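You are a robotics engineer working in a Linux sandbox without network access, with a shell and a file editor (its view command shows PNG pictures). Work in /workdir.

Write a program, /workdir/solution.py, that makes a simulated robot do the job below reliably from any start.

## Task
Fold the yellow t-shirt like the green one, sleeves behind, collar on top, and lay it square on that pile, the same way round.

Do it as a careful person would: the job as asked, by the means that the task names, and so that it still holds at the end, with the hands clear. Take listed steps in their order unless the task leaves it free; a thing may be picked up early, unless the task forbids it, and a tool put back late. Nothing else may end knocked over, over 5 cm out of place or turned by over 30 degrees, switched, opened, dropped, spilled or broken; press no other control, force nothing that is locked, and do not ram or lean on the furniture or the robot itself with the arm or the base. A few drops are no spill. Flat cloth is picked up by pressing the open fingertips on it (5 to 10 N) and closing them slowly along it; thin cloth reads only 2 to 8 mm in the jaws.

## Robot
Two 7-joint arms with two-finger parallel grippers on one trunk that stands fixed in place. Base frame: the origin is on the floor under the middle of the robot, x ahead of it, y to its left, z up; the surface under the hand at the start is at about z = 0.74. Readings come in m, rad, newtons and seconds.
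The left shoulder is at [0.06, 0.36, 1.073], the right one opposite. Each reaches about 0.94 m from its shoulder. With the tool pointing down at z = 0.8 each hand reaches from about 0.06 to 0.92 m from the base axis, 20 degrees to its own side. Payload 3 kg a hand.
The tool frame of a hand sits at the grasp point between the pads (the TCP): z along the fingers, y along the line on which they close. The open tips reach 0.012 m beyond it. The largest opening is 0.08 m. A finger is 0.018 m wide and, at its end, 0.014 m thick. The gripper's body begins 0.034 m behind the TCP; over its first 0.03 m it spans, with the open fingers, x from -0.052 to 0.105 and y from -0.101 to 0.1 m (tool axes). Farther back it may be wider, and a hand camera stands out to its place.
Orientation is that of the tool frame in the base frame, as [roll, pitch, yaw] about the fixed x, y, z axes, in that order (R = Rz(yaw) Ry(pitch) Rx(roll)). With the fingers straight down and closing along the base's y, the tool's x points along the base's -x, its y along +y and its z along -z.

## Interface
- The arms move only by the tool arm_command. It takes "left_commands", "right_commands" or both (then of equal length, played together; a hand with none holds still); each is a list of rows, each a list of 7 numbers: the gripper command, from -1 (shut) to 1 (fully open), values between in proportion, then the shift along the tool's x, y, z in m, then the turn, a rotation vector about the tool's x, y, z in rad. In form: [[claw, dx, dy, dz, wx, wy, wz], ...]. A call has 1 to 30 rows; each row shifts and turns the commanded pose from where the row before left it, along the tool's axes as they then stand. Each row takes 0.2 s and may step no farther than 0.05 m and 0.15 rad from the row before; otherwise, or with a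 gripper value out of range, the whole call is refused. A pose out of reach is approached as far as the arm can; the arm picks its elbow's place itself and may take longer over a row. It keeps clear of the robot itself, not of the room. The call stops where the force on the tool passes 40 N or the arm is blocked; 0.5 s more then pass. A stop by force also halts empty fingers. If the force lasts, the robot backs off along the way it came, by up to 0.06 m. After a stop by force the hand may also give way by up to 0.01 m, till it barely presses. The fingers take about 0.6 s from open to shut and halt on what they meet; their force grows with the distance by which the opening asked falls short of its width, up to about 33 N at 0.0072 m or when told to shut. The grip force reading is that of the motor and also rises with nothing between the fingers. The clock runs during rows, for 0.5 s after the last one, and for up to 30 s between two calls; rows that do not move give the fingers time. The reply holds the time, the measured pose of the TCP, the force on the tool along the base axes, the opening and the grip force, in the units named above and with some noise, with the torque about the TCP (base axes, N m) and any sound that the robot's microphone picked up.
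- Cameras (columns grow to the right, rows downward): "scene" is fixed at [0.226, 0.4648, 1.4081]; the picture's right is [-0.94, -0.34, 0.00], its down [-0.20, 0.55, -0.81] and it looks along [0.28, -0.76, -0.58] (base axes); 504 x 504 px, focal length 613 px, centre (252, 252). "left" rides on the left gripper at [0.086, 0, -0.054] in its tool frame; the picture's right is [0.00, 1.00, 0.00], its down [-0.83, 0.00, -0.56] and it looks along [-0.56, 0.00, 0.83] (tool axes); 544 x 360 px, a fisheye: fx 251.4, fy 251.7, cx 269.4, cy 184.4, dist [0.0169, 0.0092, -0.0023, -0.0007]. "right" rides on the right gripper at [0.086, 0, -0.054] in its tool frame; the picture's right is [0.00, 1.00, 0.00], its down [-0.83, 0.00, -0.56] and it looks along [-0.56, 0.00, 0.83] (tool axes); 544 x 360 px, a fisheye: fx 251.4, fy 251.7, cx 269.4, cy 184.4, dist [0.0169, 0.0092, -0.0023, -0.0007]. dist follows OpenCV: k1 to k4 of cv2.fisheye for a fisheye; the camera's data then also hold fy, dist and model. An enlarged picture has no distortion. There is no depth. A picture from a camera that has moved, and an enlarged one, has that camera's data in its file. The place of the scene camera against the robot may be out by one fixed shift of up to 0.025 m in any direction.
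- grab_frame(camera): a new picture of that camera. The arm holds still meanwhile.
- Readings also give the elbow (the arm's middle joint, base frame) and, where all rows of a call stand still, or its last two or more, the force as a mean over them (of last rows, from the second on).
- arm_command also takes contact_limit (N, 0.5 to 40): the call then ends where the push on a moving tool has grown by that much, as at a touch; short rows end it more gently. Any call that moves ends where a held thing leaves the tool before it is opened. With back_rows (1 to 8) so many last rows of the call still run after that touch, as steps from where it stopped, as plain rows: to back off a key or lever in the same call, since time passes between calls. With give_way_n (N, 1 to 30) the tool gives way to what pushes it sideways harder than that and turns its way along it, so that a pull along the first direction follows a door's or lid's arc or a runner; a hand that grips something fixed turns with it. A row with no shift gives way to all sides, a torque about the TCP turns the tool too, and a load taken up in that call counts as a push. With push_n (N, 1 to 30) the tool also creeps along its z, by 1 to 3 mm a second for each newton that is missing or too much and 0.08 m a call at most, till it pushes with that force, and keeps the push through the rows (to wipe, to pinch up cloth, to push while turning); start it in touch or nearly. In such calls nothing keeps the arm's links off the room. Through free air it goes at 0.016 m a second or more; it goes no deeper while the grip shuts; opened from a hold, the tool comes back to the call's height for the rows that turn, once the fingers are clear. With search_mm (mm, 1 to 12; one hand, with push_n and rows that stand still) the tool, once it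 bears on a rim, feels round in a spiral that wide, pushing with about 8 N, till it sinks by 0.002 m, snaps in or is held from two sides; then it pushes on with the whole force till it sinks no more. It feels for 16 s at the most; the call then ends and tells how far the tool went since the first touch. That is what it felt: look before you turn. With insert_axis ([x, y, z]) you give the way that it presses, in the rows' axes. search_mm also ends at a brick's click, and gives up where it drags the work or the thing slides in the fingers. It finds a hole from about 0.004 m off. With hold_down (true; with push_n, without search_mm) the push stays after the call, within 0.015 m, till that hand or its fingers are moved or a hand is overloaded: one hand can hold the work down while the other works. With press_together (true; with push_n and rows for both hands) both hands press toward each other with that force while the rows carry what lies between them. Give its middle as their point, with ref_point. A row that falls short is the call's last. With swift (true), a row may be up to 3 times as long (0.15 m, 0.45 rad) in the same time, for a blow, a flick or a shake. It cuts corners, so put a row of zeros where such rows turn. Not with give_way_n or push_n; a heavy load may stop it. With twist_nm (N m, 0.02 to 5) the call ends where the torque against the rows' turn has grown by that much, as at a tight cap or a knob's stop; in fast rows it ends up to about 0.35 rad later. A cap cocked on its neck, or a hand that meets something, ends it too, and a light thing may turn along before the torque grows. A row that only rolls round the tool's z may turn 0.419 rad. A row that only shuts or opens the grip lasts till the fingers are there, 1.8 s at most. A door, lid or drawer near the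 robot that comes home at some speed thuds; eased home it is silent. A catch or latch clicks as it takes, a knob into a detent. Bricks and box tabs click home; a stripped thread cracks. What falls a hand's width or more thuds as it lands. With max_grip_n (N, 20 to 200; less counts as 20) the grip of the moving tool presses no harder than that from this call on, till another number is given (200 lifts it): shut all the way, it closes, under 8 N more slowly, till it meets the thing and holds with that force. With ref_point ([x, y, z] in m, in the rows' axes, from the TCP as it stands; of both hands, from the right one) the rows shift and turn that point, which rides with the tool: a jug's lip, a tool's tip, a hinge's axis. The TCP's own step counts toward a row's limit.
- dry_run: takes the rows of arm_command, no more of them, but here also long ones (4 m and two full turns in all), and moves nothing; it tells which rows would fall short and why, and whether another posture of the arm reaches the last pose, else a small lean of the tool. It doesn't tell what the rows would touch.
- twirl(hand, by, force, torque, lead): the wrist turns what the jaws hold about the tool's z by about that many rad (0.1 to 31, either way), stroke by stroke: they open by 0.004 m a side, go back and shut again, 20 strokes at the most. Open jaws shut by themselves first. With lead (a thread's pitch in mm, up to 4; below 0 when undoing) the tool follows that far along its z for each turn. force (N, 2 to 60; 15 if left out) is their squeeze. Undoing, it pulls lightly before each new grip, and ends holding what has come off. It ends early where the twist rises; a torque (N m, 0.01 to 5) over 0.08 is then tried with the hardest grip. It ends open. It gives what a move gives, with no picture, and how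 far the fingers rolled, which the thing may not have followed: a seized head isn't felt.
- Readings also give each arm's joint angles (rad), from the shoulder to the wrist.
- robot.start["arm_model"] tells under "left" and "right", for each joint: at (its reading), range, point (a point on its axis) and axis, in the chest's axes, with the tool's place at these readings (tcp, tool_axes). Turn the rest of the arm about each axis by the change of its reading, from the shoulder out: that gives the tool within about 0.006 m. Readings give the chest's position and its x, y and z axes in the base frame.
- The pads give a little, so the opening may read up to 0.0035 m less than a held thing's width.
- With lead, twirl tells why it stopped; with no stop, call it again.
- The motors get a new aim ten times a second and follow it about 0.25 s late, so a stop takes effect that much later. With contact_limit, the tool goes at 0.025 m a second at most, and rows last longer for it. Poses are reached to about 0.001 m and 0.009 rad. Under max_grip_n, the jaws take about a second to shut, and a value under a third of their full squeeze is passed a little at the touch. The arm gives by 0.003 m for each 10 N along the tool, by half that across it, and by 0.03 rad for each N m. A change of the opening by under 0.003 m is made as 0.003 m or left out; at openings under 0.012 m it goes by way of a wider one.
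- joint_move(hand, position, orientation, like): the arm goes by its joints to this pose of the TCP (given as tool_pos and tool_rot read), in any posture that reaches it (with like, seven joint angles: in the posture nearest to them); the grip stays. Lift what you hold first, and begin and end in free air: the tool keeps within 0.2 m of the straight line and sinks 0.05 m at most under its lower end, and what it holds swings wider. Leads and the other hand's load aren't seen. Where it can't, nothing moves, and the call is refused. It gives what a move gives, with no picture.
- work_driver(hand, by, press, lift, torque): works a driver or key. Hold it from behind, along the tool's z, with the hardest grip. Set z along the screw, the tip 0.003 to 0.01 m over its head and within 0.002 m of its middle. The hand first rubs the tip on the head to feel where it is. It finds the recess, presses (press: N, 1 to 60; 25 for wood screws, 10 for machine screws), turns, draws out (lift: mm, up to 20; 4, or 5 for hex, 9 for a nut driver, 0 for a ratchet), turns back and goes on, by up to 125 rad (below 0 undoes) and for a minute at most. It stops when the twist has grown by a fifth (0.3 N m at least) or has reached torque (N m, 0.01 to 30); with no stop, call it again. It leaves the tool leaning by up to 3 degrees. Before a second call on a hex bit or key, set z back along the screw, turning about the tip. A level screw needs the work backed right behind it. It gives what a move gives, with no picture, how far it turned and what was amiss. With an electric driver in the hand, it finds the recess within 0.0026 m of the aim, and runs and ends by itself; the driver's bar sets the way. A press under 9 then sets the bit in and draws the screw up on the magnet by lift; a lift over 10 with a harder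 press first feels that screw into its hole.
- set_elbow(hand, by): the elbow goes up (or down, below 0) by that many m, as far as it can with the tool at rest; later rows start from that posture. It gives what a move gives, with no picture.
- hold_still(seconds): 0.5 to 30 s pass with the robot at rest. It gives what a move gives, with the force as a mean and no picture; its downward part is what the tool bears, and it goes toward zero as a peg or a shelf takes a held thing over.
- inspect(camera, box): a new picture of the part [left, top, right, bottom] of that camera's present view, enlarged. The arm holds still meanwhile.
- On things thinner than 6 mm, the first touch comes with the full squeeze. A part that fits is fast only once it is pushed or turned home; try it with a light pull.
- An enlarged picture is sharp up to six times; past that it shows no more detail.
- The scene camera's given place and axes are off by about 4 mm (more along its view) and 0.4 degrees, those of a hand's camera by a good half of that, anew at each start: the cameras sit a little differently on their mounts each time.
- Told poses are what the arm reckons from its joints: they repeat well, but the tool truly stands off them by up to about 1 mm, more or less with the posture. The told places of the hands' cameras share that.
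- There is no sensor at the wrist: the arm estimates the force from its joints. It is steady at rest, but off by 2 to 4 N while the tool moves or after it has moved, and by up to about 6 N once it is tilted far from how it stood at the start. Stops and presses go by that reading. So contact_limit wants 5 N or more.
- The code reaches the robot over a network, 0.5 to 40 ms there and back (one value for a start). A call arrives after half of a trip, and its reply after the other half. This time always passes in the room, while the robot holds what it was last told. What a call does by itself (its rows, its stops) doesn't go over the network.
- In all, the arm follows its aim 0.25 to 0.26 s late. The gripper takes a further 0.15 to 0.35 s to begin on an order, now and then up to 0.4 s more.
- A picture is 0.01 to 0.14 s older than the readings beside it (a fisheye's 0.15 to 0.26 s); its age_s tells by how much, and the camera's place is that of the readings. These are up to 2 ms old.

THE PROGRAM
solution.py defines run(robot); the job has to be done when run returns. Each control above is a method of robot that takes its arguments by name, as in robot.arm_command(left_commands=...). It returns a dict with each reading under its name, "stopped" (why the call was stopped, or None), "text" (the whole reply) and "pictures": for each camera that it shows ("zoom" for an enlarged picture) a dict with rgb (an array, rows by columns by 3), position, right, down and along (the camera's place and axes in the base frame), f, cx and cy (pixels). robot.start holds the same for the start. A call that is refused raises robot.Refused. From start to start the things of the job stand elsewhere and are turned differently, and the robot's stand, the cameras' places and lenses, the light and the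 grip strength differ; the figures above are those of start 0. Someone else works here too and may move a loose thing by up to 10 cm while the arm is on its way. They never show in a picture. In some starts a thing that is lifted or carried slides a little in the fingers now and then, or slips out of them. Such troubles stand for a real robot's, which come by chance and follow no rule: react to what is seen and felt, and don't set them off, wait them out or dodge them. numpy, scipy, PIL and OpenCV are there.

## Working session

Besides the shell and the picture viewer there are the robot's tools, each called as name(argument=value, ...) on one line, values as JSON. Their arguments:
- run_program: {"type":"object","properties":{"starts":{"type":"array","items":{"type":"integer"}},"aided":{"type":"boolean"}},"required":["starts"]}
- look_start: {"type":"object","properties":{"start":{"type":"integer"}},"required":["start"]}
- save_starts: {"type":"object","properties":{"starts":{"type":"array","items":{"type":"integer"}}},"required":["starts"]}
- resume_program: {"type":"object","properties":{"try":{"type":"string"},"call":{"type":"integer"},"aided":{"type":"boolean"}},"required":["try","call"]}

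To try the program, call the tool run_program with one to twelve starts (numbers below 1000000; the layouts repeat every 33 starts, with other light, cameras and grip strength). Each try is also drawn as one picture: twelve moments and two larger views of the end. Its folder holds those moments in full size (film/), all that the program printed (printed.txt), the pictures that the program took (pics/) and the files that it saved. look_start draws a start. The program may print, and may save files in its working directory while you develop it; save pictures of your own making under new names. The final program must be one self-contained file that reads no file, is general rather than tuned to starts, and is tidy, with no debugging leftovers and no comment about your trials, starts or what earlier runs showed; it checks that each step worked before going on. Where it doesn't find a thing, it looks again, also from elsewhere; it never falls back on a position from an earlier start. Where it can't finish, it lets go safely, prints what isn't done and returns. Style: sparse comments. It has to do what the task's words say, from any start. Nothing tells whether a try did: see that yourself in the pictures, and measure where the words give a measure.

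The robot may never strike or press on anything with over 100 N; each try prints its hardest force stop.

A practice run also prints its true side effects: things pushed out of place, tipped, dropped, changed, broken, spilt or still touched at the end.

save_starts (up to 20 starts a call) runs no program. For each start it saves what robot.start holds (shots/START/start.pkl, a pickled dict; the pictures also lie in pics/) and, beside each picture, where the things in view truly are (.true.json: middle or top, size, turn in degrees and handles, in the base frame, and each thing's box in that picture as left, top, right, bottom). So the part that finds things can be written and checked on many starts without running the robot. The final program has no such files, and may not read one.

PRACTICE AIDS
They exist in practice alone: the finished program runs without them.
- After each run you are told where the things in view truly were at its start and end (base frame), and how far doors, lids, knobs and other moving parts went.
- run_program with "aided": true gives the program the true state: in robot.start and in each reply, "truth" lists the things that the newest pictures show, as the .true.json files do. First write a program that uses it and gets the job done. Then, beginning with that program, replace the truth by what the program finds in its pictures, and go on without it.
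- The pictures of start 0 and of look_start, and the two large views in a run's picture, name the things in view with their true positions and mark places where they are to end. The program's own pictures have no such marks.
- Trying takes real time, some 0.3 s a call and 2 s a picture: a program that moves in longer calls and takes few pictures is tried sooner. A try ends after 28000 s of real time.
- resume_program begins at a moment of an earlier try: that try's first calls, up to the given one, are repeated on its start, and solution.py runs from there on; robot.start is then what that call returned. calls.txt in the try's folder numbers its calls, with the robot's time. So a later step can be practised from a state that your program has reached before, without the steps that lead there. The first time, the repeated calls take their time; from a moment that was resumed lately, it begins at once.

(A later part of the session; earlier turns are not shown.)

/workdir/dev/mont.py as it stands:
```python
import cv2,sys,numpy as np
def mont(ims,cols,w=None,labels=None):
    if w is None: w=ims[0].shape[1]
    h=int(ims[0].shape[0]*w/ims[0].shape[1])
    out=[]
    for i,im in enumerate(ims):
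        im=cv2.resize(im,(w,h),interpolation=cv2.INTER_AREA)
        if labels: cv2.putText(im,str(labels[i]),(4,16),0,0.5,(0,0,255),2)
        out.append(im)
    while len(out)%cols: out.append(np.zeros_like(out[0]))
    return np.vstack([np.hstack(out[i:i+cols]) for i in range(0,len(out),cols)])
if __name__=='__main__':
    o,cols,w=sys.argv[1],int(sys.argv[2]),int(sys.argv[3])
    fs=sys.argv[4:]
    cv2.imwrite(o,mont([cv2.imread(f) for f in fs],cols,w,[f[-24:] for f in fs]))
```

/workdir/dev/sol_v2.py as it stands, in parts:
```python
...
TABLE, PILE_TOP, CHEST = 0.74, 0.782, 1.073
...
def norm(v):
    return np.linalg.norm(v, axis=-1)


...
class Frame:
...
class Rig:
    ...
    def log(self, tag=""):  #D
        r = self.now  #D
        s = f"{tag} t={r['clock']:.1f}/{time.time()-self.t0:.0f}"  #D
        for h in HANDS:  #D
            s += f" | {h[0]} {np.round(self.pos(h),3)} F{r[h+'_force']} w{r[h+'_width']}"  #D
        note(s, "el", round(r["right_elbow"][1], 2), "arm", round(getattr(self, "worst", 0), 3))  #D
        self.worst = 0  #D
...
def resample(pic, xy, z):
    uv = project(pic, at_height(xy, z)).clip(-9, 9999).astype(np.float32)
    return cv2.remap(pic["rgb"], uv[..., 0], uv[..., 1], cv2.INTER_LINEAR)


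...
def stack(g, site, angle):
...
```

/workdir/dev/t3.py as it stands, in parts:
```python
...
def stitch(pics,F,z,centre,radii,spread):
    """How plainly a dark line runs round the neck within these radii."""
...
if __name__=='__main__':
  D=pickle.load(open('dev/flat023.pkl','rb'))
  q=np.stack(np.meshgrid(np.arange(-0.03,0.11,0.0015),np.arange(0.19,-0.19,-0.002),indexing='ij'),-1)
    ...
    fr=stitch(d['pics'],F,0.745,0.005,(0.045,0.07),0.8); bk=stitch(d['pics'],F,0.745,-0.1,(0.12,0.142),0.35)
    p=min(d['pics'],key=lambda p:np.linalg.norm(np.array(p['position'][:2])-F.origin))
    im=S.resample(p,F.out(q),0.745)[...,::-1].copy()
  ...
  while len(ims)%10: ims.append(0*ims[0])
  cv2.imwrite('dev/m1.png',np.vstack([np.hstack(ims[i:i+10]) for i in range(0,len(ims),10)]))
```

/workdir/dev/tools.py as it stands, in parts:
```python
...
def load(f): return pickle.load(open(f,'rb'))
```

View /workdir/start0/pics/000_scene.png

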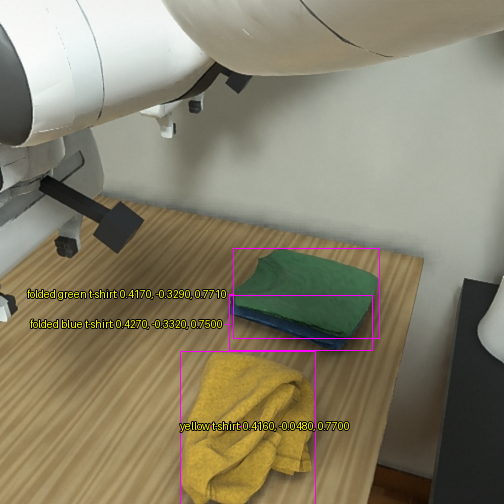

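```bash
cd /workdir && cat > dev/t4.py <<'EOF'
import sys; sys.path.insert(0,'dev')
import pickle,cv2,numpy as np, sol_v2 as S, time
HALF=np.array([[0.014,0],[0.011,0.03],[0,0.053],[0.012,0.065],[0.044,0.137],[0.085,0.2],[0.138,0.243],[0.2,0.2],[0.183,0.163],[0.436,0.159],[0.436,0]])
PATTERN=np.vstack([HALF,HALF[-2:0:-1]*[1,-1]])
import t3
from sol_v2 import *
from t3 import fit_pattern as fp, stitch
D=pickle.load(open('dev/flat023.pkl','rb'))
front={2,3,4,5,6,7,10,20,21,22,25,26,37,38,40,41,42,43,45,53,54,67,71,72,76,77,84,95,96}; back={0,1,8,15,18,32,39,50,51,55,58,68,69,73,74,86}
q=np.stack(np.meshgrid(np.arange(-0.05,0.47,0.0035),np.arange(0.28,-0.28,-0.0035),indexing='ij'),-1)
out=[];t0=time.time()
for i,d in enumerate(D):
    F,sc=fp(d['m'],PATTERN,part=lambda P:(P[:,0]<0.07),stray_weight=1.0,bare_weight=1.0)
    d['F3']=(F.origin,F.angle); d['sc3']=sc
    fr=stitch(d['pics'],F,0.745,0.012,(0.052,0.073),0.8); bk=stitch(d['pics'],F,0.745,-0.1,(0.12,0.142),0.35)
    d['fr']=fr
    p=min(d['pics'],key=lambda p:np.linalg.norm(np.array(p['position'][:2])-F.origin))
    im=S.resample(p,F.out(q),0.745)[...,::-1].copy()
    cv2.polylines(im,[np.round(np.c_[(0.28-PATTERN[:,1])/0.0035,(PATTERN[:,0]+0.05)/0.0035]).astype(np.int32)],True,(255,0,0),1)
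    im=np.vstack([np.zeros((30,im.shape[1],3),np.uint8),im])
    cv2.putText(im,f"{i}{'F' if i in front else 'B' if i in back else ''}: {sc:.2f} f{fr*1e3:.0f} b{bk*1e3:.0f}",(2,12),0,0.42,(255,255,255),1)
    cv2.putText(im,f"{d['name']} a{np.degrees(F.angle):.0f}",(2,26),0,0.42,(255,255,255),1); out.append((sc,im))
print(time.time()-t0); pickle.dump(D,open('dev/flat023.pkl','wb'))
ims=[im for _,im in sorted(out,key=lambda o:-o[0])]
while len(ims)%10: ims.append(0*ims[0])
M=np.vstack([np.hstack(ims[i:i+10]) for i in range(0,len(ims),10)])
h=M.shape[0]//2
cv2.imwrite('dev/m1.png',M[:h]); cv2.imwrite('dev/m2.png',M[h:])
EOF
python3 dev/t4.py
```

```text
17.836870193481445
```

View /workdir/dev/m1.png

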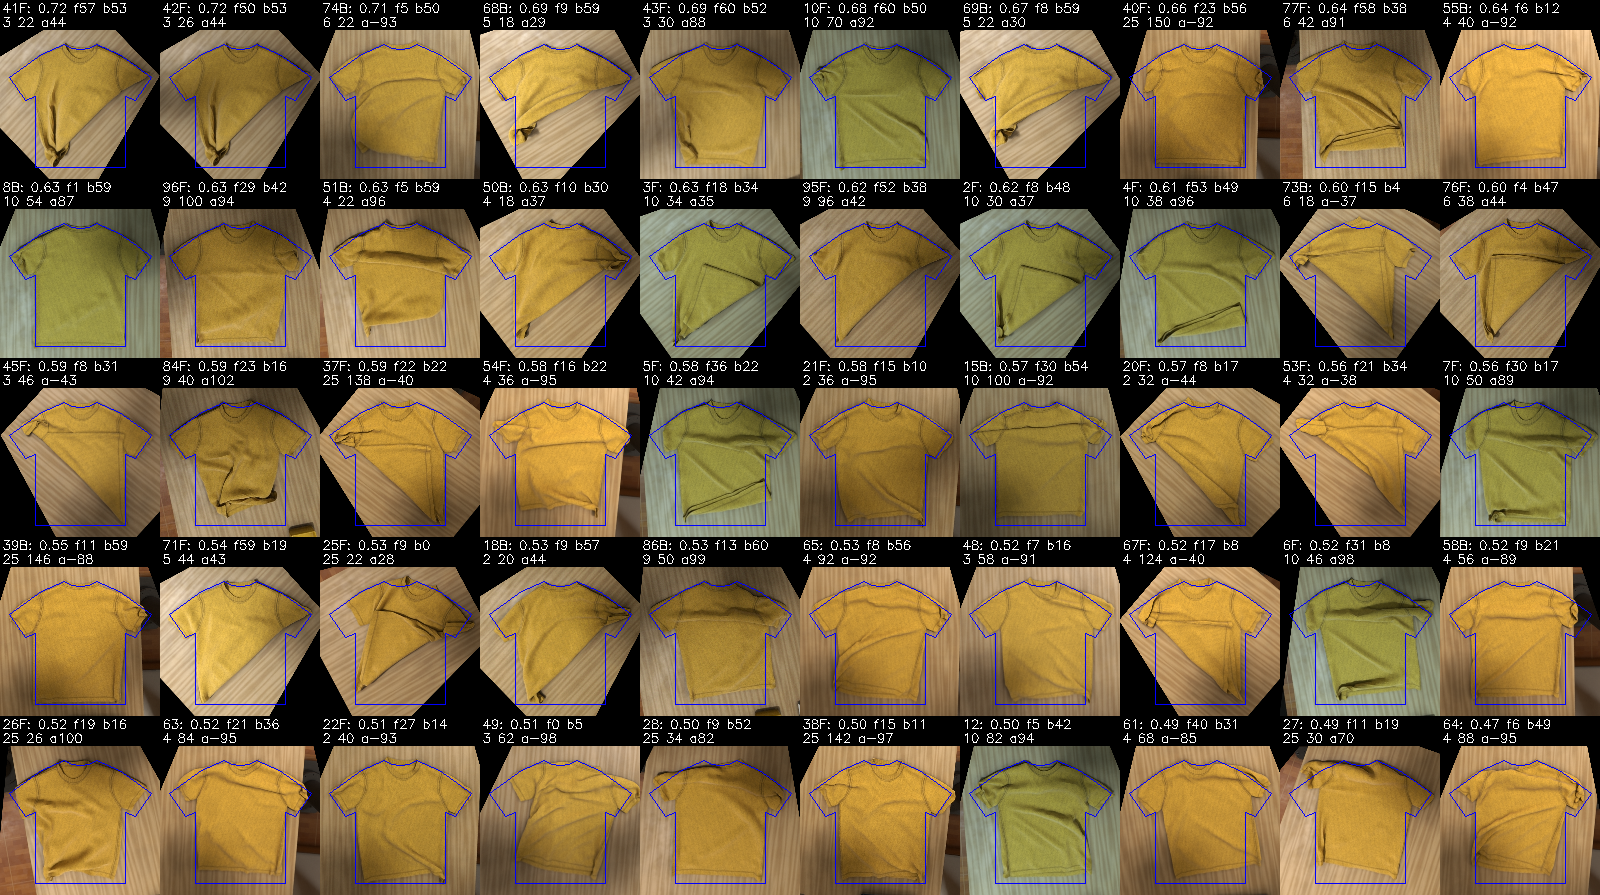

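View /workdir/dev/m2.png

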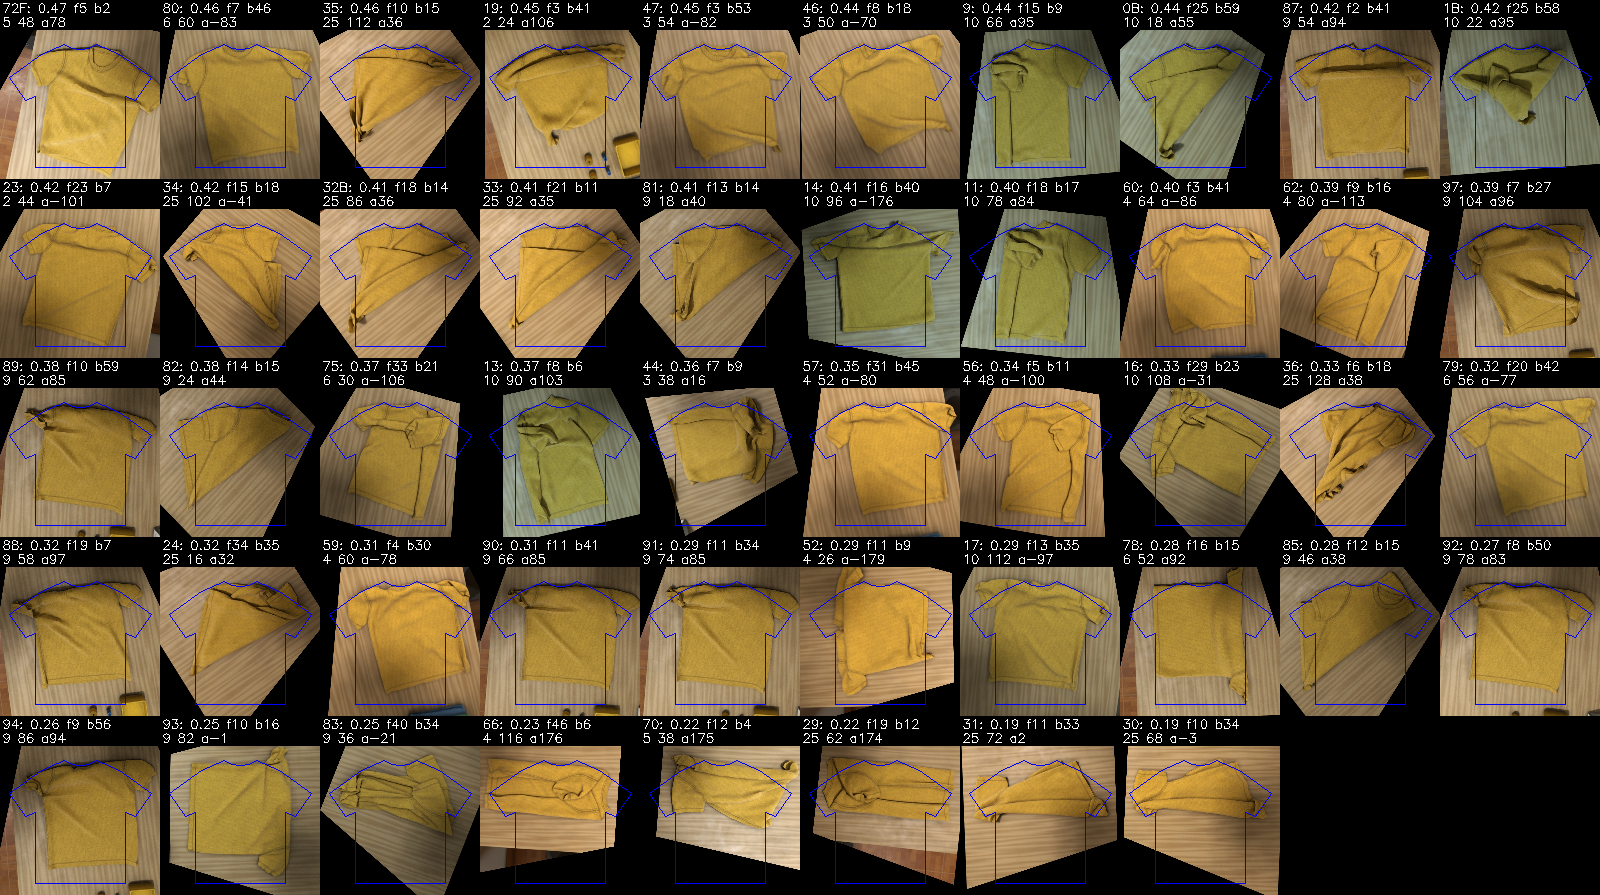

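```bash
cd /workdir && cat > dev/t5.py <<'EOF'
import sys; sys.path.insert(0,'dev')
import pickle,cv2,numpy as np, sol_v2 as S, time
from sol_v2 import *
D=pickle.load(open('dev/flat023.pkl','rb'))
front=[2,3,4,5,6,7,10,20,21,22,25,26,37,38,40,41,42,43,45,53,54,67,71,72,76,77,84,95,96]; back=[0,1,8,15,18,32,39,50,51,55,58,68,69,73,74,86]
q=np.stack(np.meshgrid(np.arange(-0.03,0.11,0.001),np.arange(0.1,-0.1,-0.001),indexing='ij'),-1)
ims=[]
for i in front+back:
    d=D[i]; F=Frame(*d['F3'])
    p=min(d['pics'],key=lambda p:np.linalg.norm(np.array(p['position'][:2])-F.origin))
    im=S.resample(p,F.out(q),0.745)[...,::-1].copy()
    res=np.linalg.norm(np.array(p['position'])-[*F.origin,0.745])/p['f']
    cv2.putText(im,f"{i}{'F' if i in front else 'B'} {d['sc3']:.2f} f{d['fr']*1e3:.0f} r{res*1e3:.2f}",(2,12),0,0.45,(255,255,255),1)
    ims.append(im)
while len(ims)%8: ims.append(0*ims[0])
cv2.imwrite('dev/m1.png',np.vstack([np.hstack(ims[i:i+8]) for i in range(0,len(ims),8)]))
print(p['rgb'].shape)
EOF
python3 dev/t5.py
```

```text
(544, 544, 3)
```

View /workdir/dev/m1.png

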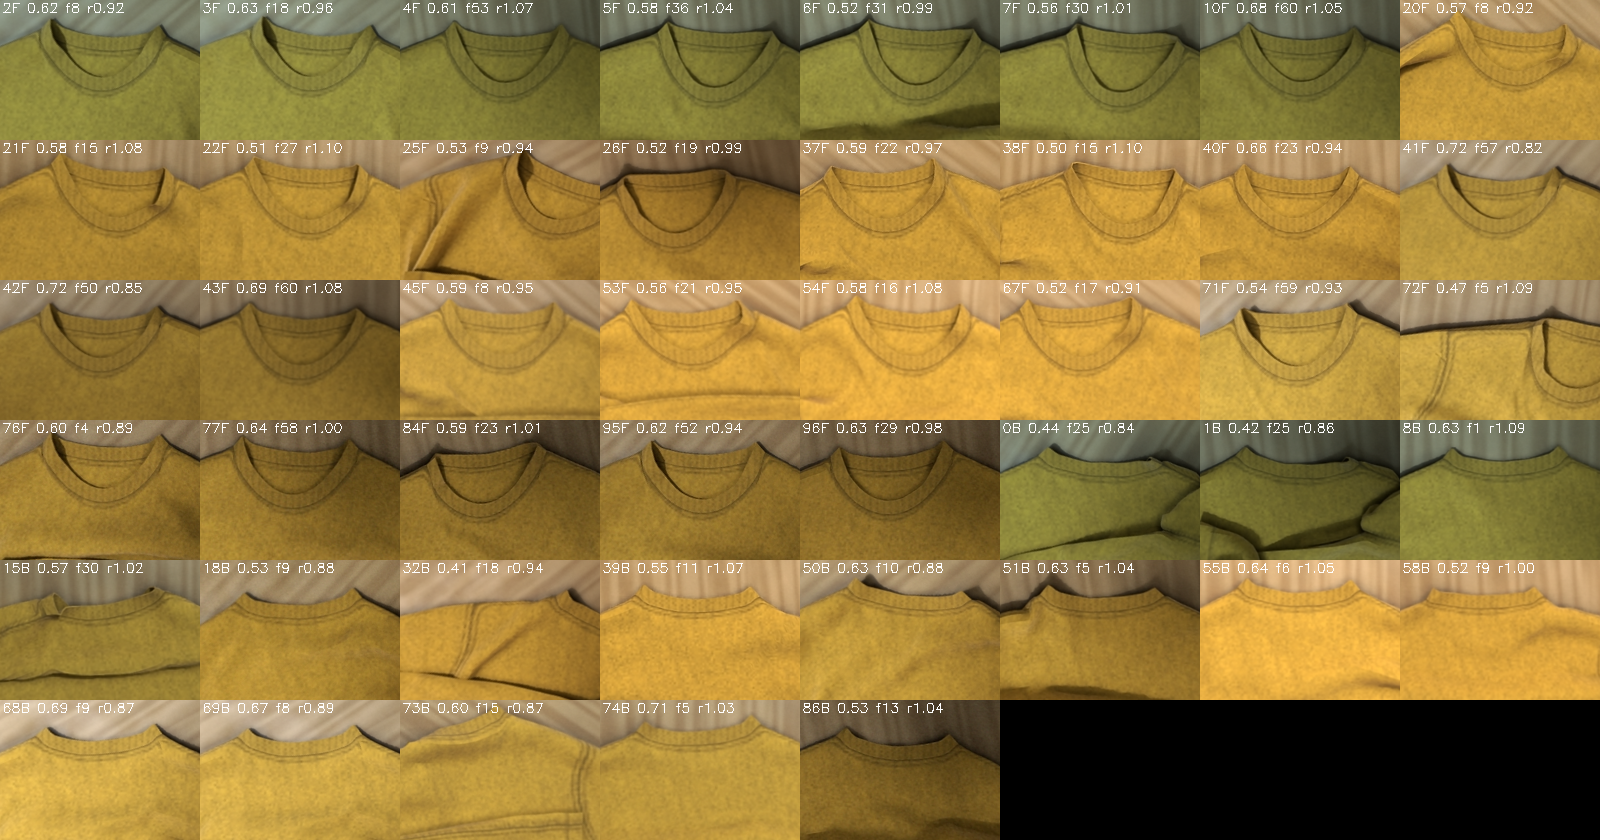

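```bash
cd /workdir && cat > dev/t6.py <<'EOF'
import sys; sys.path.insert(0,'dev')
import pickle,cv2,numpy as np, sol_v2 as S, time
from sol_v2 import *
def neckline(pics, F, z=TABLE+0.005):
    """How plainly the stitches of the deep front neckline show, and how far they are off the middle."""
    r, a = np.meshgrid(np.arange(0.04, 0.088, 0.001), np.linspace(-1.1, 1.1, 120), indexing="ij")
    found = []
    for pic in pics:
        for shift in np.linspace(-0.024, 0.024, 7):
            rgb = resample(pic, F.out(np.stack([0.012 + r * np.cos(a), shift + r * np.sin(a)], -1)), z)
            lum = ndimage.gaussian_filter1d(np.log(rgb[..., :2].mean(-1) + 4).reshape(len(r), -1, 4).mean(-1), 1.0, axis=0)
            dark = (np.minimum(lum[:-10], lum[10:]) - lum[5:-5]).clip(-0.03, 0.04)
            total = dark[:, 0]
            for column in dark.T[1:]:
                total = column + np.maximum(total, ndimage.maximum_filter1d(total, 3) - 0.015)
            found.append((total.max() / dark.shape[1], shift))
    return max(found)
if __name__=='__main__':
    D=pickle.load(open('dev/flat023.pkl','rb'))
    front=[2,3,4,5,6,7,10,20,21,22,25,26,37,38,40,41,42,43,45,53,54,67,71,72,76,77,84,95,96]; back=[0,1,8,15,18,32,39,50,51,55,58,68,69,73,74,86]
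    t0=time.time()
    for name,L in (('front',front),('back',back),('other',[i for i in range(len(D)) if i not in front+back])):
        print(name,' '.join(f"{i}:{1e3*neckline(D[i]['pics'],Frame(*D[i]['F3']))[0]:.0f}" for i in L))
    print(time.time()-t0)
EOF
python3 dev/t6.py
```

```text
front 2:38 3:39 4:39 5:38 6:39 7:35 10:40 20:31 21:35 22:39 25:5 26:37 37:39 38:39 40:36 41:39 42:39 43:40 45:38 53:36 54:38 67:39 71:39 72:3 76:40 77:39 84:39 95:39 96:39
back 0:18 1:17 8:3 15:11 18:2 32:14 39:5 50:5 51:1 55:4 58:17 68:8 69:4 73:10 74:3 86:7
other 9:5 11:14 12:4 13:3 14:16 16:18 17:13 19:5 23:9 24:14 27:7 28:9 29:17 30:4 31:2 33:16 34:7 35:5 36:10 44:15 46:7 47:17 48:28 49:5 52:5 56:11 57:10 59:5 60:17 61:18 62:3 63:9 64:1 65:11 66:17 70:16 75:17 78:14 79:9 80:13 81:8 82:4 83:14 85:6 87:13 88:11 89:6 90:6 91:5 92:3 93:12 94:5 97:5
0.9232280254364014
```

```bash
cd /workdir && grep -h -e '^site' -e '^pile ' runs/02[0-3]_start*/log.txt | cut -c1-150 | awk '!s[$0]++' | grep -A1 '^site' | grep -v '^--' | paste - - | cut -c1-200; echo; grep -h -B1 '^  shut' runs/023_start{2,3,5}/log.txt | grep -v '^--' | sed -e 's/  */ /g' | cut -c1-190 | head -60
```

```text
site 0.236 -0.534 0.456 [0.42, -0.331] [0.42, -0.038]	pile [0.421, -0.329] -5.711 wall -0.54 0.08900000154972076 [([0.417, -0.329], -6.0), ([0.427, -0.332], -9.0)]
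site 0.428 -0.628 0.37 [0.652, -0.454] [0.699, -0.16]	pile [0.645, -0.435] 36.027 wall -0.638 0.125 [([0.641, -0.439], 34.0), ([0.645, -0.434], 32.0)]
site 0.336 -0.534 0.472 [0.555, -0.355] [0.606, -0.021]	pile [0.547, -0.347] 11.31 wall -0.538 0.10000000149011612 [([0.544, -0.348], 11.0), ([0.555, -0.336], 8.0)]
site 0.432 -0.54 0.464 [0.726, -0.366] [0.589, -0.048]	pile [0.71, -0.359] -19.983 wall -0.538 0.11999999731779099 [([0.712, -0.358], -22.0), ([0.721, -0.354], -24.0)]
site 0.236 -0.58 0.418 [0.447, -0.428] [0.458, -0.138]	pile [0.452, -0.42] -14.036 wall -0.588 0.09600000083446503 [([0.446, -0.42], -16.0), ([0.456, -0.419], -18.0)]
site 0.528 -0.628 0.392 [0.765, -0.39] [0.791, -0.116]	pile [0.751, -0.382] -7.765 wall -0.634 0.09200000017881393 [([0.75, -0.384], -10.0), ([0.76, -0.387], -12.0)]
site 0.238 -0.58 0.41 [0.418, -0.382] [0.48, -0.145]	pile [0.423, -0.381] -14.036 wall -0.586 0.09300000220537186 [([0.421, -0.379], -17.0), ([0.431, -0.377], -19.0)]
site 0.326 -0.534 0.452 [0.521, -0.391] [0.606, -0.032]	pile [0.523, -0.382] -5.572 wall -0.54 0.10100000351667404 [([0.519, -0.384], -6.0), ([0.529, -0.387], -9.0)]
site 0.284 -0.632 0.37 [0.46, -0.452] [0.454, -0.206]	pile [0.46, -0.444] 8.13 wall -0.644 0.1080000028014183 [([0.456, -0.441], 7.0), ([0.468, -0.431], 5.0)]
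site 0.382 -0.612 0.368 [0.591, -0.468] [0.605, -0.212]	pile [0.593, -0.451] 24.624 wall -0.634 0.13199999928474426 [([0.589, -0.455], 23.0), ([0.596, -0.448], 21.0)]
site 0.288 -0.58 0.416 [0.547, -0.437] [0.557, -0.102]	pile [0.546, -0.421] 20.556 wall -0.588 0.10499999672174454 [([0.539, -0.424], 19.0), ([0.547, -0.414], 16.0)]
site 0.436 -0.534 0.46 [0.606, -0.382] [0.686, 0.009]	pile [0.605, -0.373] -10.539 wall -0.536 0.11400000005960464 [([0.599, -0.378], -11.0), ([0.609, -0.38], -13.0)]
site 0.238 -0.536 0.456 [0.421, -0.331] [0.421, -0.038]	pile [0.422, -0.33] -4.792 wall -0.54 0.08500000089406967 []
site 0.428 -0.628 0.372 [0.652, -0.454] [0.699, -0.16]	pile [0.644, -0.435] 35.66 wall -0.64 0.11500000208616257 []
site 0.432 -0.54 0.462 [0.726, -0.366] [0.588, -0.049]	pile [0.71, -0.356] -20.407 wall -0.538 0.1080000028014183 []
site 0.282 -0.624 0.362 [0.459, -0.452] [0.452, -0.203]	pile [0.46, -0.444] 8.67 wall -0.644 0.1120000034570694 []
site 0.436 -0.536 0.458 [0.607, -0.382] [0.686, 0.009]	pile [0.604, -0.375] -10.89 wall -0.538 0.12300000339746475 []
site 0.288 -0.58 0.41 [0.555, -0.359] [0.544, -0.086]	pile [0.546, -0.36] -25.73 wall -0.588 0.0949999988079071 []
site 0.236 -0.534 0.456 [0.421, -0.331] [0.421, -0.038]	pile [0.421, -0.33] -4.87 wall -0.54 0.08799999952316284 [([0.417, -0.329], -6.0), ([0.427, -0.332], -9.0)]
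site 0.428 -0.622 0.372 [0.652, -0.454] [0.698, -0.158]	pile [0.645, -0.436] 35.733 wall -0.64 0.11500000208616257 [([0.641, -0.439], 34.0), ([0.645, -0.434], 32.0)]
site 0.338 -0.532 0.468 [0.555, -0.355] [0.606, -0.021]	pile [0.548, -0.347] 12.134 wall -0.54 0.09300000220537186 [([0.544, -0.348], 11.0), ([0.555, -0.336], 8.0)]
site 0.428 -0.532 0.46 [0.721, -0.366] [0.583, -0.047]	pile [0.708, -0.359] -20.232 wall -0.538 0.11599999666213989 [([0.712, -0.358], -22.0), ([0.721, -0.354], -24.0)]
site 0.336 -0.538 0.454 [0.525, -0.392] [0.615, -0.034]	pile [0.521, -0.382] -4.794 wall -0.54 0.10999999940395355 [([0.519, -0.384], -6.0), ([0.529, -0.387], -9.0)]
site 0.436 -0.534 0.46 [0.606, -0.382] [0.685, 0.009]	pile [0.606, -0.373] -11.063 wall -0.536 0.11599999666213989 [([0.599, -0.378], -11.0), ([0.609, -0.38], -13.0)]
site 0.288 -0.58 0.41 [0.554, -0.359] [0.544, -0.086]	pile [0.547, -0.358] -25.669 wall -0.588 0.0949999988079071 [([0.543, -0.357], -27.0), ([0.552, -0.353], -29.0)]
site 0.238 -0.524 0.46 [0.522, -0.33] [0.477, -0.066]	pile [0.523, -0.329] -12.369 wall -0.538 0.10599999874830246 [([0.52, -0.327], -14.0), ([0.53, -0.328], -17.0)]
site 0.286 -0.63 0.364 [0.496, -0.427] [0.51, -0.221]	pile [0.496, -0.422] -14.577 wall -0.636 0.0860000029206276 [([0.493, -0.422], -16.0), ([0.503, -0.422], -19.0)]
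site 0.338 -0.538 0.456 [0.524, -0.392] [0.615, -0.034]	pile [0.522, -0.382] -5.082 wall -0.54 0.1080000028014183 [([0.519, -0.384], -6.0), ([0.529, -0.387], -9.0)]
site 0.236 -0.53 0.462 [0.524, -0.329] [0.461, -0.048]	pile [0.524, -0.323] 20.672 wall -0.536 0.10499999672174454 [([0.517, -0.325], 19.0), ([0.526, -0.315], 17.0)]
site 0.338 -0.53 0.46 [0.54, -0.336] [0.606, -0.033]	pile [0.536, -0.327] 3.604 wall -0.54 0.0860000029206276 [([0.534, -0.328], 3.0), ([0.545, -0.323], 0.0)]
site 0.288 -0.534 0.458 [0.582, -0.322] [0.532, -0.085]	pile [0.578, -0.311] 17.858 wall -0.534 0.10100000351667404 [([0.575, -0.316], 16.0), ([0.585, -0.305], 14.0)]
site 0.338 -0.518 0.476 [0.519, -0.368] [0.55, -0.081]	pile [0.523, -0.357] 11.765 wall -0.532 0.10000000149011612 [([0.519, -0.364], 11.0), ([0.53, -0.352], 8.0)]

 near t=11.9/73 | l [ 0.554 -0.267 0.771] F[0.3, -0.2, 2.0] w0.0501 | r [ 0.33 -0.3 1.15] F[-2.0, 1.2, 1.0] w0.0801 el -0.35 arm -0.471
 shut t=14.4/138 | l [ 0.555 -0.268 0.766] F[-0.1, 0.9, 6.8] w0.0084 | r [ 0.33 -0.3 1.15] F[-1.9, 1.1, 1.0] w0.0801 el -0.35 arm -0.471
 near t=29.9/433 | l [0.43 0.122 0.761] F[-0.1, 0.8, 3.6] w0.0501 | r [ 0.33 -0.3 1.15] F[0.5, 1.1, 0.6] w0.0801 el -0.35 arm -0.472
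 shut t=37.2/571 | l [0.43 0.122 0.76 ] F[-0.2, 1.3, 6.3] w0.0078 | r [ 0.33 -0.3 1.15] F[0.6, 0.9, 0.5] w0.0801 el -0.35 arm -0.472
 near t=55.8/827 | l [ 0.382 -0.053 0.76 ] F[0.0, -0.8, 2.3] w0.0504 | r [ 0.33 -0.3 1.15] F[-0.9, 2.1, -0.5] w0.0801 el -0.35 arm -0.472
 shut t=58.3/855 | l [ 0.381 -0.054 0.755] F[-1.1, 0.2, 5.4] w0.0045 | r [ 0.33 -0.3 1.15] F[-0.8, 2.1, -0.7] w0.0801 el -0.35 arm -0.472
 near t=76.9/1074 | l [ 0.418 -0.045 0.76 ] F[-1.4, -0.1, 1.7] w0.0501 | r [ 0.33 -0.3 1.15] F[0.1, 0.6, 0.9] w0.0801 el -0.35 arm -0.472
 shut t=84.6/1176 | l [ 0.418 -0.045 0.754] F[-0.6, -0.1, 6.1] w0.0059 | r [ 0.33 -0.3 1.15] F[-0.1, 0.4, 1.2] w0.0801 el -0.35 arm -0.471
 near t=96.0/1320 | l [0.482 0.302 0.774] F[0.0, -1.6, 0.3] w0.0039 | r [ 0.415 -0.088 0.759] F[-0.2, 1.2, 1.0] w0.0501 el -0.26 arm -0.472
 shut t=103.1/1417 | l [0.482 0.302 0.774] F[0.0, -1.5, 0.4] w0.0039 | r [ 0.416 -0.088 0.752] F[-2.1, 1.2, 6.2] w0.0059 el -0.26 arm -0.367
 near t=117.2/1569 | l [0.712 0.253 0.759] F[-1.3, 0.2, 0.5] w0.0361 | r [0.468 0.179 0.76 ] F[-0.6, -0.9, 0.5] w0.0361 el -0.16 arm -0.296
 shut t=120.3/1611 | l [0.712 0.254 0.755] F[-1.5, 0.7, 5.8] w0.0081 | r [0.47 0.18 0.756] F[-0.2, -1.0, 5.3] w0.0045 el -0.15 arm -0.253
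 near t=139.0/1798 | l [0.366 0.054 0.768] F[-0.3, 0.1, 0.6] w0.0501 | r [ 0.33 -0.3 1.15] F[0.1, 0.5, -0.4] w0.0795 el -0.35 arm -0.47
 shut t=147.3/1900 | l [0.366 0.054 0.757] F[-0.5, 0.9, 6.5] w0.0073 | r [ 0.33 -0.3 1.15] F[0.0, 0.5, -0.5] w0.0795 el -0.35 arm -0.47
 near t=164.9/2079 | l [ 0.522 -0.071 0.76 ] F[-1.2, 0.0, 1.8] w0.0501 | r [ 0.33 -0.3 1.15] F[-0.8, 0.4, 0.2] w0.0795 el -0.35 arm -0.47
 shut t=168.5/2115 | l [ 0.522 -0.072 0.755] F[-0.5, 1.8, 6.4] w0.0039 | r [ 0.33 -0.3 1.15] F[-0.9, 0.5, 0.2] w0.0795 el -0.35 arm -0.47
 near t=180.0/2255 | l [0.477 0.304 0.775] F[-0.7, 0.0, 4.1] w0.0039 | r [ 0.438 -0.114 0.761] F[-1.0, 0.2, 1.4] w0.0496 el -0.27 arm -0.471
 shut t=183.9/2296 | l [0.477 0.304 0.775] F[-0.8, 0.1, 4.2] w0.0039 | r [ 0.438 -0.114 0.755] F[-1.2, -0.7, 5.9] w0.0036 el -0.27 arm -0.381
 near t=201.1/2450 | l [ 0.449 -0.07 0.759] F[-1.7, 0.0, 1.4] w0.0364 | r [ 0.717 -0.186 0.758] F[-0.8, 1.7, 0.7] w0.0361 el -0.32 arm -0.439
 shut t=205.2/2547 | l [ 0.449 -0.07 0.755] F[-1.0, -0.1, 6.2] w0.0025 | r [ 0.718 -0.185 0.756] F[-0.9, 1.0, 6.4] w0.0028 el -0.31 arm -0.433
 near t=222.5/2864 | l [0.334 0.133 0.757] F[-1.0, -0.8, 2.1] w0.0356 | r [ 0.403 -0.148 0.758] F[-0.2, 0.2, 3.7] w0.0361 el -0.28 arm -0.428
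 shut t=234.4/3183 | l [0.334 0.133 0.755] F[0.9, -1.3, 5.8] w0.0028 | r [ 0.403 -0.148 0.758] F[0.7, 0.1, 5.9] w0.0042 el -0.28 arm -0.394
 near t=252.0/3467 | l [0.784 0.126 0.757] F[-1.8, -1.1, 1.1] w0.0358 | r [ 0.667 -0.162 0.756] F[-0.3, 0.4, -0.5] w0.0361 el -0.3 arm -0.427
 shut t=259.3/3633 | l [0.785 0.126 0.755] F[-0.1, 0.6, 5.0] w0.0039 | r [ 0.668 -0.162 0.754] F[-0.6, 1.1, 5.8] w0.0042 el -0.3 arm -0.415
 near t=275.4/3879 | l [0.328 0.123 0.758] F[0.0, -0.3, 0.4] w0.0364 | r [ 0.433 -0.162 0.758] F[-1.7, -1.7, 0.4] w0.0361 el -0.29 arm -0.432
 shut t=282.7/4038 | l [0.328 0.123 0.755] F[0.6, 0.3, 6.4] w0.0042 | r [ 0.433 -0.161 0.755] F[-0.8, -2.2, 5.9] w0.0039 el -0.29 arm -0.405
 near t=305.1/4449 | l [0.789 0.128 0.758] F[0.3, -1.0, 0.4] w0.0361 | r [ 0.704 -0.17 0.757] F[-1.8, 0.5, 2.1] w0.0361 el -0.32 arm -0.448
 shut t=312.6/4608 | l [0.789 0.128 0.754] F[0.6, -1.2, 6.0] w0.0039 | r [ 0.705 -0.169 0.755] F[-0.5, 0.5, 6.0] w0.0034 el -0.32 arm -0.44
 near t=351.9/4943 | l [0.639 0.226 0.758] F[-0.3, 0.4, 3.7] w0.0358 | r [0.488 0.228 0.758] F[1.8, 0.5, 3.6] w0.0358 el -0.09 arm -0.208
 shut t=359.4/5192 | l [0.639 0.226 0.758] F[-2.0, -0.2, 6.8] w0.0039 | r [0.489 0.229 0.757] F[0.5, 0.3, 6.2] w0.0048 el -0.09 arm -0.179
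 near t=15.9/79 | l [ 0.505 -0.094 0.77 ] F[-2.3, 1.4, 0.4] w0.0499 | r [ 0.33 -0.3 1.15] F[-1.5, -0.8, -0.1] w0.0801 el -0.35 arm -0.471
 shut t=23.8/265 | l [ 0.506 -0.095 0.763] F[1.8, 3.5, 5.9] w0.0086 | r [ 0.33 -0.3 1.15] F[-1.7, -0.7, 0.6] w0.0801 el -0.35 arm -0.471
 near t=44.4/412 | l [0.416 0.019 0.768] F[-0.7, 1.5, 0.8] w0.0499 | r [ 0.33 -0.3 1.15] F[-0.8, 2.3, 0.7] w0.0801 el -0.35 arm -0.466
 shut t=48.6/483 | l [0.417 0.02 0.757] F[0.0, 3.3, 6.8] w0.0068 | r [ 0.33 -0.3 1.15] F[-0.1, 1.1, 0.2] w0.0801 el -0.35 arm -0.466
 near t=65.2/706 | l [0.546 0.055 0.76 ] F[1.3, 1.7, 0.5] w0.0495 | r [ 0.33 -0.3 1.15] F[-0.2, 1.2, -0.9] w0.0801 el -0.35 arm -0.468
 shut t=68.3/761 | l [0.546 0.054 0.756] F[0.6, 0.4, 6.2] w0.0064 | r [ 0.33 -0.3 1.15] F[-0.8, 1.2, -1.0] w0.0801 el -0.35 arm -0.465
 near t=85.8/994 | l [0.503 0.069 0.76 ] F[-1.2, 0.1, -0.9] w0.0502 | r [ 0.33 -0.3 1.15] F[-1.7, -2.1, 1.2] w0.0801 el -0.34 arm -0.465
 shut t=93.1/1077 | l [0.503 0.069 0.755] F[0.7, 1.3, 5.4] w0.0075 | r [ 0.33 -0.3 1.15] F[-1.5, -2.1, 1.2] w0.0801 el -0.34 arm -0.464
 near t=105.2/1239 | l [0.481 0.4 0.774] F[-1.1, 2.6, 0.4] w0.0073 | r [0.52 0.004 0.759] F[-1.8, 1.0, 2.7] w0.0499 el -0.24 arm -0.464
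 shut t=112.5/1320 | l [0.481 0.4 0.774] F[-1.0, 2.7, 0.4] w0.0073 | r [0.521 0.005 0.754] F[-1.4, -0.2, 6.3] w0.0044 el -0.24 arm -0.35
 near t=144.6/1538 | l [0.687 0.356 0.76 ] F[-1.2, -0.6, 1.9] w0.0359 | r [0.431 0.285 0.759] F[-1.9, -0.7, 0.6] w0.0363 el -0.1 arm -0.214
 shut t=152.7/1630 | l [0.688 0.355 0.758] F[0.7, -0.9, 6.2] w0.0044 | r [0.432 0.285 0.754] F[0.7, 0.3, 6.2] w0.0035 el -0.1 arm -0.197
 near t=169.6/1794 | l [0.66 0.386 0.758] F[-0.8, 1.1, -0.8] w0.0361 | r [0.765 0.116 0.757] F[0.9, -0.6, 1.8] w0.0363 el -0.26 arm -0.381
 shut t=173.9/1847 | l [0.661 0.386 0.755] F[-1.4, 1.3, 6.6] w0.0037 | r [0.766 0.117 0.757] F[-0.3, 1.1, 5.3] w0.0044 el -0.25 arm -0.356
 near t=212.5/2084 | l [0.454 0.131 0.768] F[-0.9, 2.2, -1.8] w0.0499 | r [ 0.33 -0.3 1.15] F[-0.5, 1.5, 0.7] w0.0796 el -0.35 arm -0.472
 shut t=216.6/2131 | l [0.455 0.131 0.757] F[0.2, 1.3, 6.2] w0.0077 | r [ 0.33 -0.3 1.15] F[-0.4, 1.7, 0.8] w0.0796 el -0.35 arm -0.472
 near t=231.1/2293 | l [0.521 0.17 0.76 ] F[-1.2, 2.3, 1.4] w0.0499 | r [ 0.33 -0.3 1.15] F[1.6, -1.3, 0.1] w0.0796 el -0.35 arm -0.474
 shut t=235.0/2335 | l [0.52 0.17 0.758] F[-2.5, 0.8, 6.2] w0.0031 | r [ 0.33 -0.3 1.15] F[1.7, 0.0, 0.1] w0.0796 el -0.35 arm -0.474
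 near t=246.4/2455 | l [0.48 0.401 0.775] F[-1.2, 2.4, -0.6] w0.0031 | r [ 0.482 -0.044 0.76 ] F[-2.4, 0.9, -0.1] w0.0497 el -0.25 arm -0.474
 shut t=249.5/2523 | l [0.48 0.4 0.775] F[-1.0, 2.5, -0.6] w0.0031 | r [ 0.482 -0.043 0.754] F[-0.7, 0.5, 5.8] w0.0035 el -0.25 arm -0.36
 near t=266.9/2900 | l [0.464 0.042 0.759] F[0.5, 1.7, -0.2] w0.0363 | r [ 0.722 -0.09 0.76 ] F[-0.9, -0.7, 0.7] w0.0359 el -0.29 arm -0.416
 shut t=274.8/3140 | l [0.464 0.042 0.754] F[0.1, 3.3, 5.8] w0.0037 | r [ 0.723 -0.089 0.756] F[0.1, -0.5, 5.9] w0.0033 el -0.29 arm -0.407
 near t=296.0/3457 | l [0.338 0.247 0.757] F[-0.6, 2.8, 0.6] w0.0356 | r [ 0.402 -0.028 0.757] F[-0.2, 0.4, 0.2] w0.0363 el -0.25 arm -0.391
 shut t=303.9/3648 | l [0.339 0.248 0.755] F[-1.6, 2.1, 5.6] w0.0035 | r [ 0.402 -0.028 0.756] F[0.7, 2.6, 5.5] w0.0037 el -0.25 arm -0.353
 near t=320.8/3928 | l [0.346 0.265 0.758] F[-2.9, 1.8, 0.2] w0.0359 | r [ 0.404 -0.034 0.759] F[-0.8, 0.7, 1.6] w0.0359 el -0.25 arm -0.394
 shut t=328.1/4073 | l [0.347 0.264 0.756] F[0.3, 1.1, 6.2] w0.004 | r [ 0.405 -0.034 0.757] F[-0.8, -0.8, 6.1] w0.0042 el -0.25 arm -0.358
 near t=347.2/4372 | l [0.799 0.244 0.758] F[-0.1, 1.1, 0.8] w0.0356 | r [ 0.665 -0.045 0.758] F[-0.2, -0.2, 0.1] w0.0363 el -0.27 arm -0.395
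 shut t=354.3/4533 | l [0.8 0.244 0.755] F[-0.1, 2.9, 5.9] w0.0031 | r [ 0.665 -0.044 0.756] F[-0.5, -1.2, 6.2] w0.0042 el -0.27 arm -0.381
 near t=17.2/90 | l [ 0.595 -0.132 0.769] F[-0.8, 0.2, 2.2] w0.0501 | r [ 0.33 -0.3 1.15] F[0.7, 0.2, 1.1] w0.0801 el -0.35 arm -0.473
 shut t=24.7/266 | l [ 0.596 -0.133 0.762] F[0.7, 3.3, 6.2] w0.009 | r [ 0.33 -0.3 1.15] F[0.7, 0.3, 1.2] w0.0801 el -0.35 arm -0.473
```

```bash
cd /workdir && ls runs | tr '\n' ' '; ls shots | tr '\n' ' '; cat dev/kin.py | head -60; cat dev/tools.py; cat dev/rigid.py | head -80
```

```text
003_start4 004_start25 004_start4 004_start6 004_start9 005_start11 005_start16 005_start25 005_start28 005_start4 005_start5 005_start6 005_start9 006_start10 006_start11 006_start13 006_start16 006_start2 006_start25 006_start28 006_start3 006_start4 006_start5 006_start6 006_start9 007_start2 008_start25 009_start25 010_start25 011_start2 012_start25 013_start25 014_start25 014_start8 015_start25 015_start8 016_start12 016_start21 017_start25 018_start0 018_start1 018_start11 018_start14 018_start17 018_start18 018_start22 018_start25 018_start26 018_start32 018_start7 018_start8 019_start0 019_start11 020_start0 020_start1 020_start11 020_start14 020_start17 020_start18 020_start22 020_start25 020_start26 020_start32 020_start7 020_start8 021_start0 021_start1 021_start14 021_start18 021_start22 021_start26 021_start8 021_start9 022_start0 022_start1 022_start11 022_start14 022_start18 022_start25 022_start8 022_start9 023_start10 023_start2 023_start25 023_start3 023_start4 023_start5 023_start6 023_start9 0 1 10 11 12 13 14 15 16 17 18 19 2 20 21 22 23 24 25 26 27 28 29 3 30 31 32 33 34 4 5 6 66 7 8 9 from dev.tools import *
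from scipy.optimize import least_squares
M=load('shots/25/start.pkl')['arm_model']
def fk(h,q):
    m=M[h]; R=np.eye(3); t=np.zeros(3); P=[];A=[]
    for a,p,d in zip(np.array(m['axis']),np.array(m['point']),np.array(q)-m['at']):
        P.append(R@p+t+[0,0,1.073]);A.append(R@a)
        S=turn(a,d); t=t+R@(p-S@p); R=R@S
    return np.array(P),np.array(A),R@m['tcp']+t+[0,0,1.073],R@np.array(m['tool_axes']).T
def ik(h,p,R,ey,q0=None):
    lo,hi=np.array(M[h]['range']).T
    def f(q):
        P,A,t,S=fk(h,q)
        return np.r_[10*(t-p),2*Rot.from_matrix(S.T@R).as_rotvec(),P[3,1]-ey,0.002*q]
    r=least_squares(f,q0 if q0 is not None else [0.3,0.3,0.1,2,0,1,0],bounds=(lo+0.05,hi-0.05))
    return r.x,np.abs(r.fun[:6]).max()
def wall(q):
    P,A,t,S=fk('right',q)
    el=min(P[3,1]+s*0.06*A[3,1] for s in (1,-1))-0.06
    bul=(P[5]-0.085*A[5])[1]-0.047
    l7=min((t-k*S[:,2])[1] for k in (0.12,0.3))-0.05
    return np.round([el,bul,l7],3)
if __name__=='__main__':
    for px in (0.45,0.55,0.7):
      for tilt in (0,-0.14,-0.25):
        for ey in (-0.36,-0.26,-0.16,-0.1):
            q,e=ik('right',[px,-0.495,0.767],down(-np.pi/2,tilt),ey)
            print(px,tilt,ey,np.round(q,2),round(e,3),np.round(fk('right',q)[0][3],2),wall(q))
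import sys; sys.path.insert(0,'/workdir/dev')
from base import *
from mont import mont
import glob
def ortho(pic,x0=0.1,x1=1.2,y0=-0.7,y1=0.8,res=0.002,z=0.74):
    X,Y=np.meshgrid(np.arange(x1,x0,-res),np.arange(y1,y0,-res),indexing='ij')
    uv=project(pic,np.stack([X,Y,np.full_like(X,z)],-1)).astype(np.float32)
    return cv2.remap(pic['rgb'],uv[...,0].clip(-9,9999),uv[...,1].clip(-9,9999),cv2.INTER_LINEAR)
def grid(im,x1=1.2,y1=0.8,res=0.002):
    im=im.copy()
    for x in np.arange(0,1.3,0.1):
        r=int(round((x1-x)/res)); cv2.line(im,(0,r),(im.shape[1],r),(255,255,255) if abs(x-0.5)>0.01 else (255,0,0),1)
    for y in np.arange(-0.8,0.9,0.1):
        c=int(round((y1-y)/res)); cv2.line(im,(c,0),(c,im.shape[0]),(255,255,255) if abs(y)>0.01 else (255,0,0),1)
    return im
def save(f,im): cv2.imwrite(f,im[...,::-1])
def load(f): return pickle.load(open(f,'rb'))


def run(robot):
    g = Rig(robot)
    site = Site(g)
    find_pile(g, site)
    note("free goal", pile_goal(site), "strip at", strip_place(site, 1), strip_place(site, -1))
    global check_hold
    check_hold = lambda *a: None
    class F0:
        out = staticmethod(lambda q: np.array([[5.0, 5.0]]))
    real = site.pile
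    if 0.7 < real.origin[0] < 0.73 or 0.5 < real.origin[0] < 0.61:
        try:
            fetch_pile(g, site, F0)
        except Trouble as e:
            note("TROUBLE", e)
        real = site.pile
    for way in (-1, 1):
        try:
            site.pile = Frame(pile_goal(site), real.angle)
            y = strip_place(site, way)
            crease = max(0.44 - 0.012 * way, site.edge + 0.025)
            F = Frame([crease + FOLD, y - way * LENGTH / 2], way * np.pi / 2)
            site.shirt = F.out([0.2, 0])
            note("dry fold", way, site.pile.origin, F.origin)
            g.hurry({h: ([np.clip(site.shirt[0], 0.48, 0.62), y + SIDE[h] * 0.17, 1.17], outward(h), 1.0) for h in HANDS})
            facing, gap, centre = F.angle, 0.152, F.out([0.02, 0])
            g.hurry(pair(centre, 0.97, facing / 2, gap + 0.1, claw=claw_of(BITE)), pair(centre, 0.87, facing, gap + 0.02), pair(centre, 0.84, facing, gap))
            g.log("shoulders")
            lift_strip(g, site, F, gap)
            hang, lower, upper = doubling(site.pile, gap + TAUT)
            g.route(*hang, *lower, *upper[:-1], speed=0.2, slack=0.03)
            g.log("legs")
            g.hurry({"left": (g.pos("left") + [0, 0.2, 0.2],), "right": (g.pos("right") + [0, 0.04, 0.15],)})
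            site.pile = real
        except Trouble as e:
            note("TROUBLE", e)
            site.pile = real
            let_go(g, site)
        over_pile(g, site)
    try:
        note("off", return_pile(g, site))
        g.tuck_right()
    except Trouble as e:
        note("TROUBLE", e)
    g.log("end")
```

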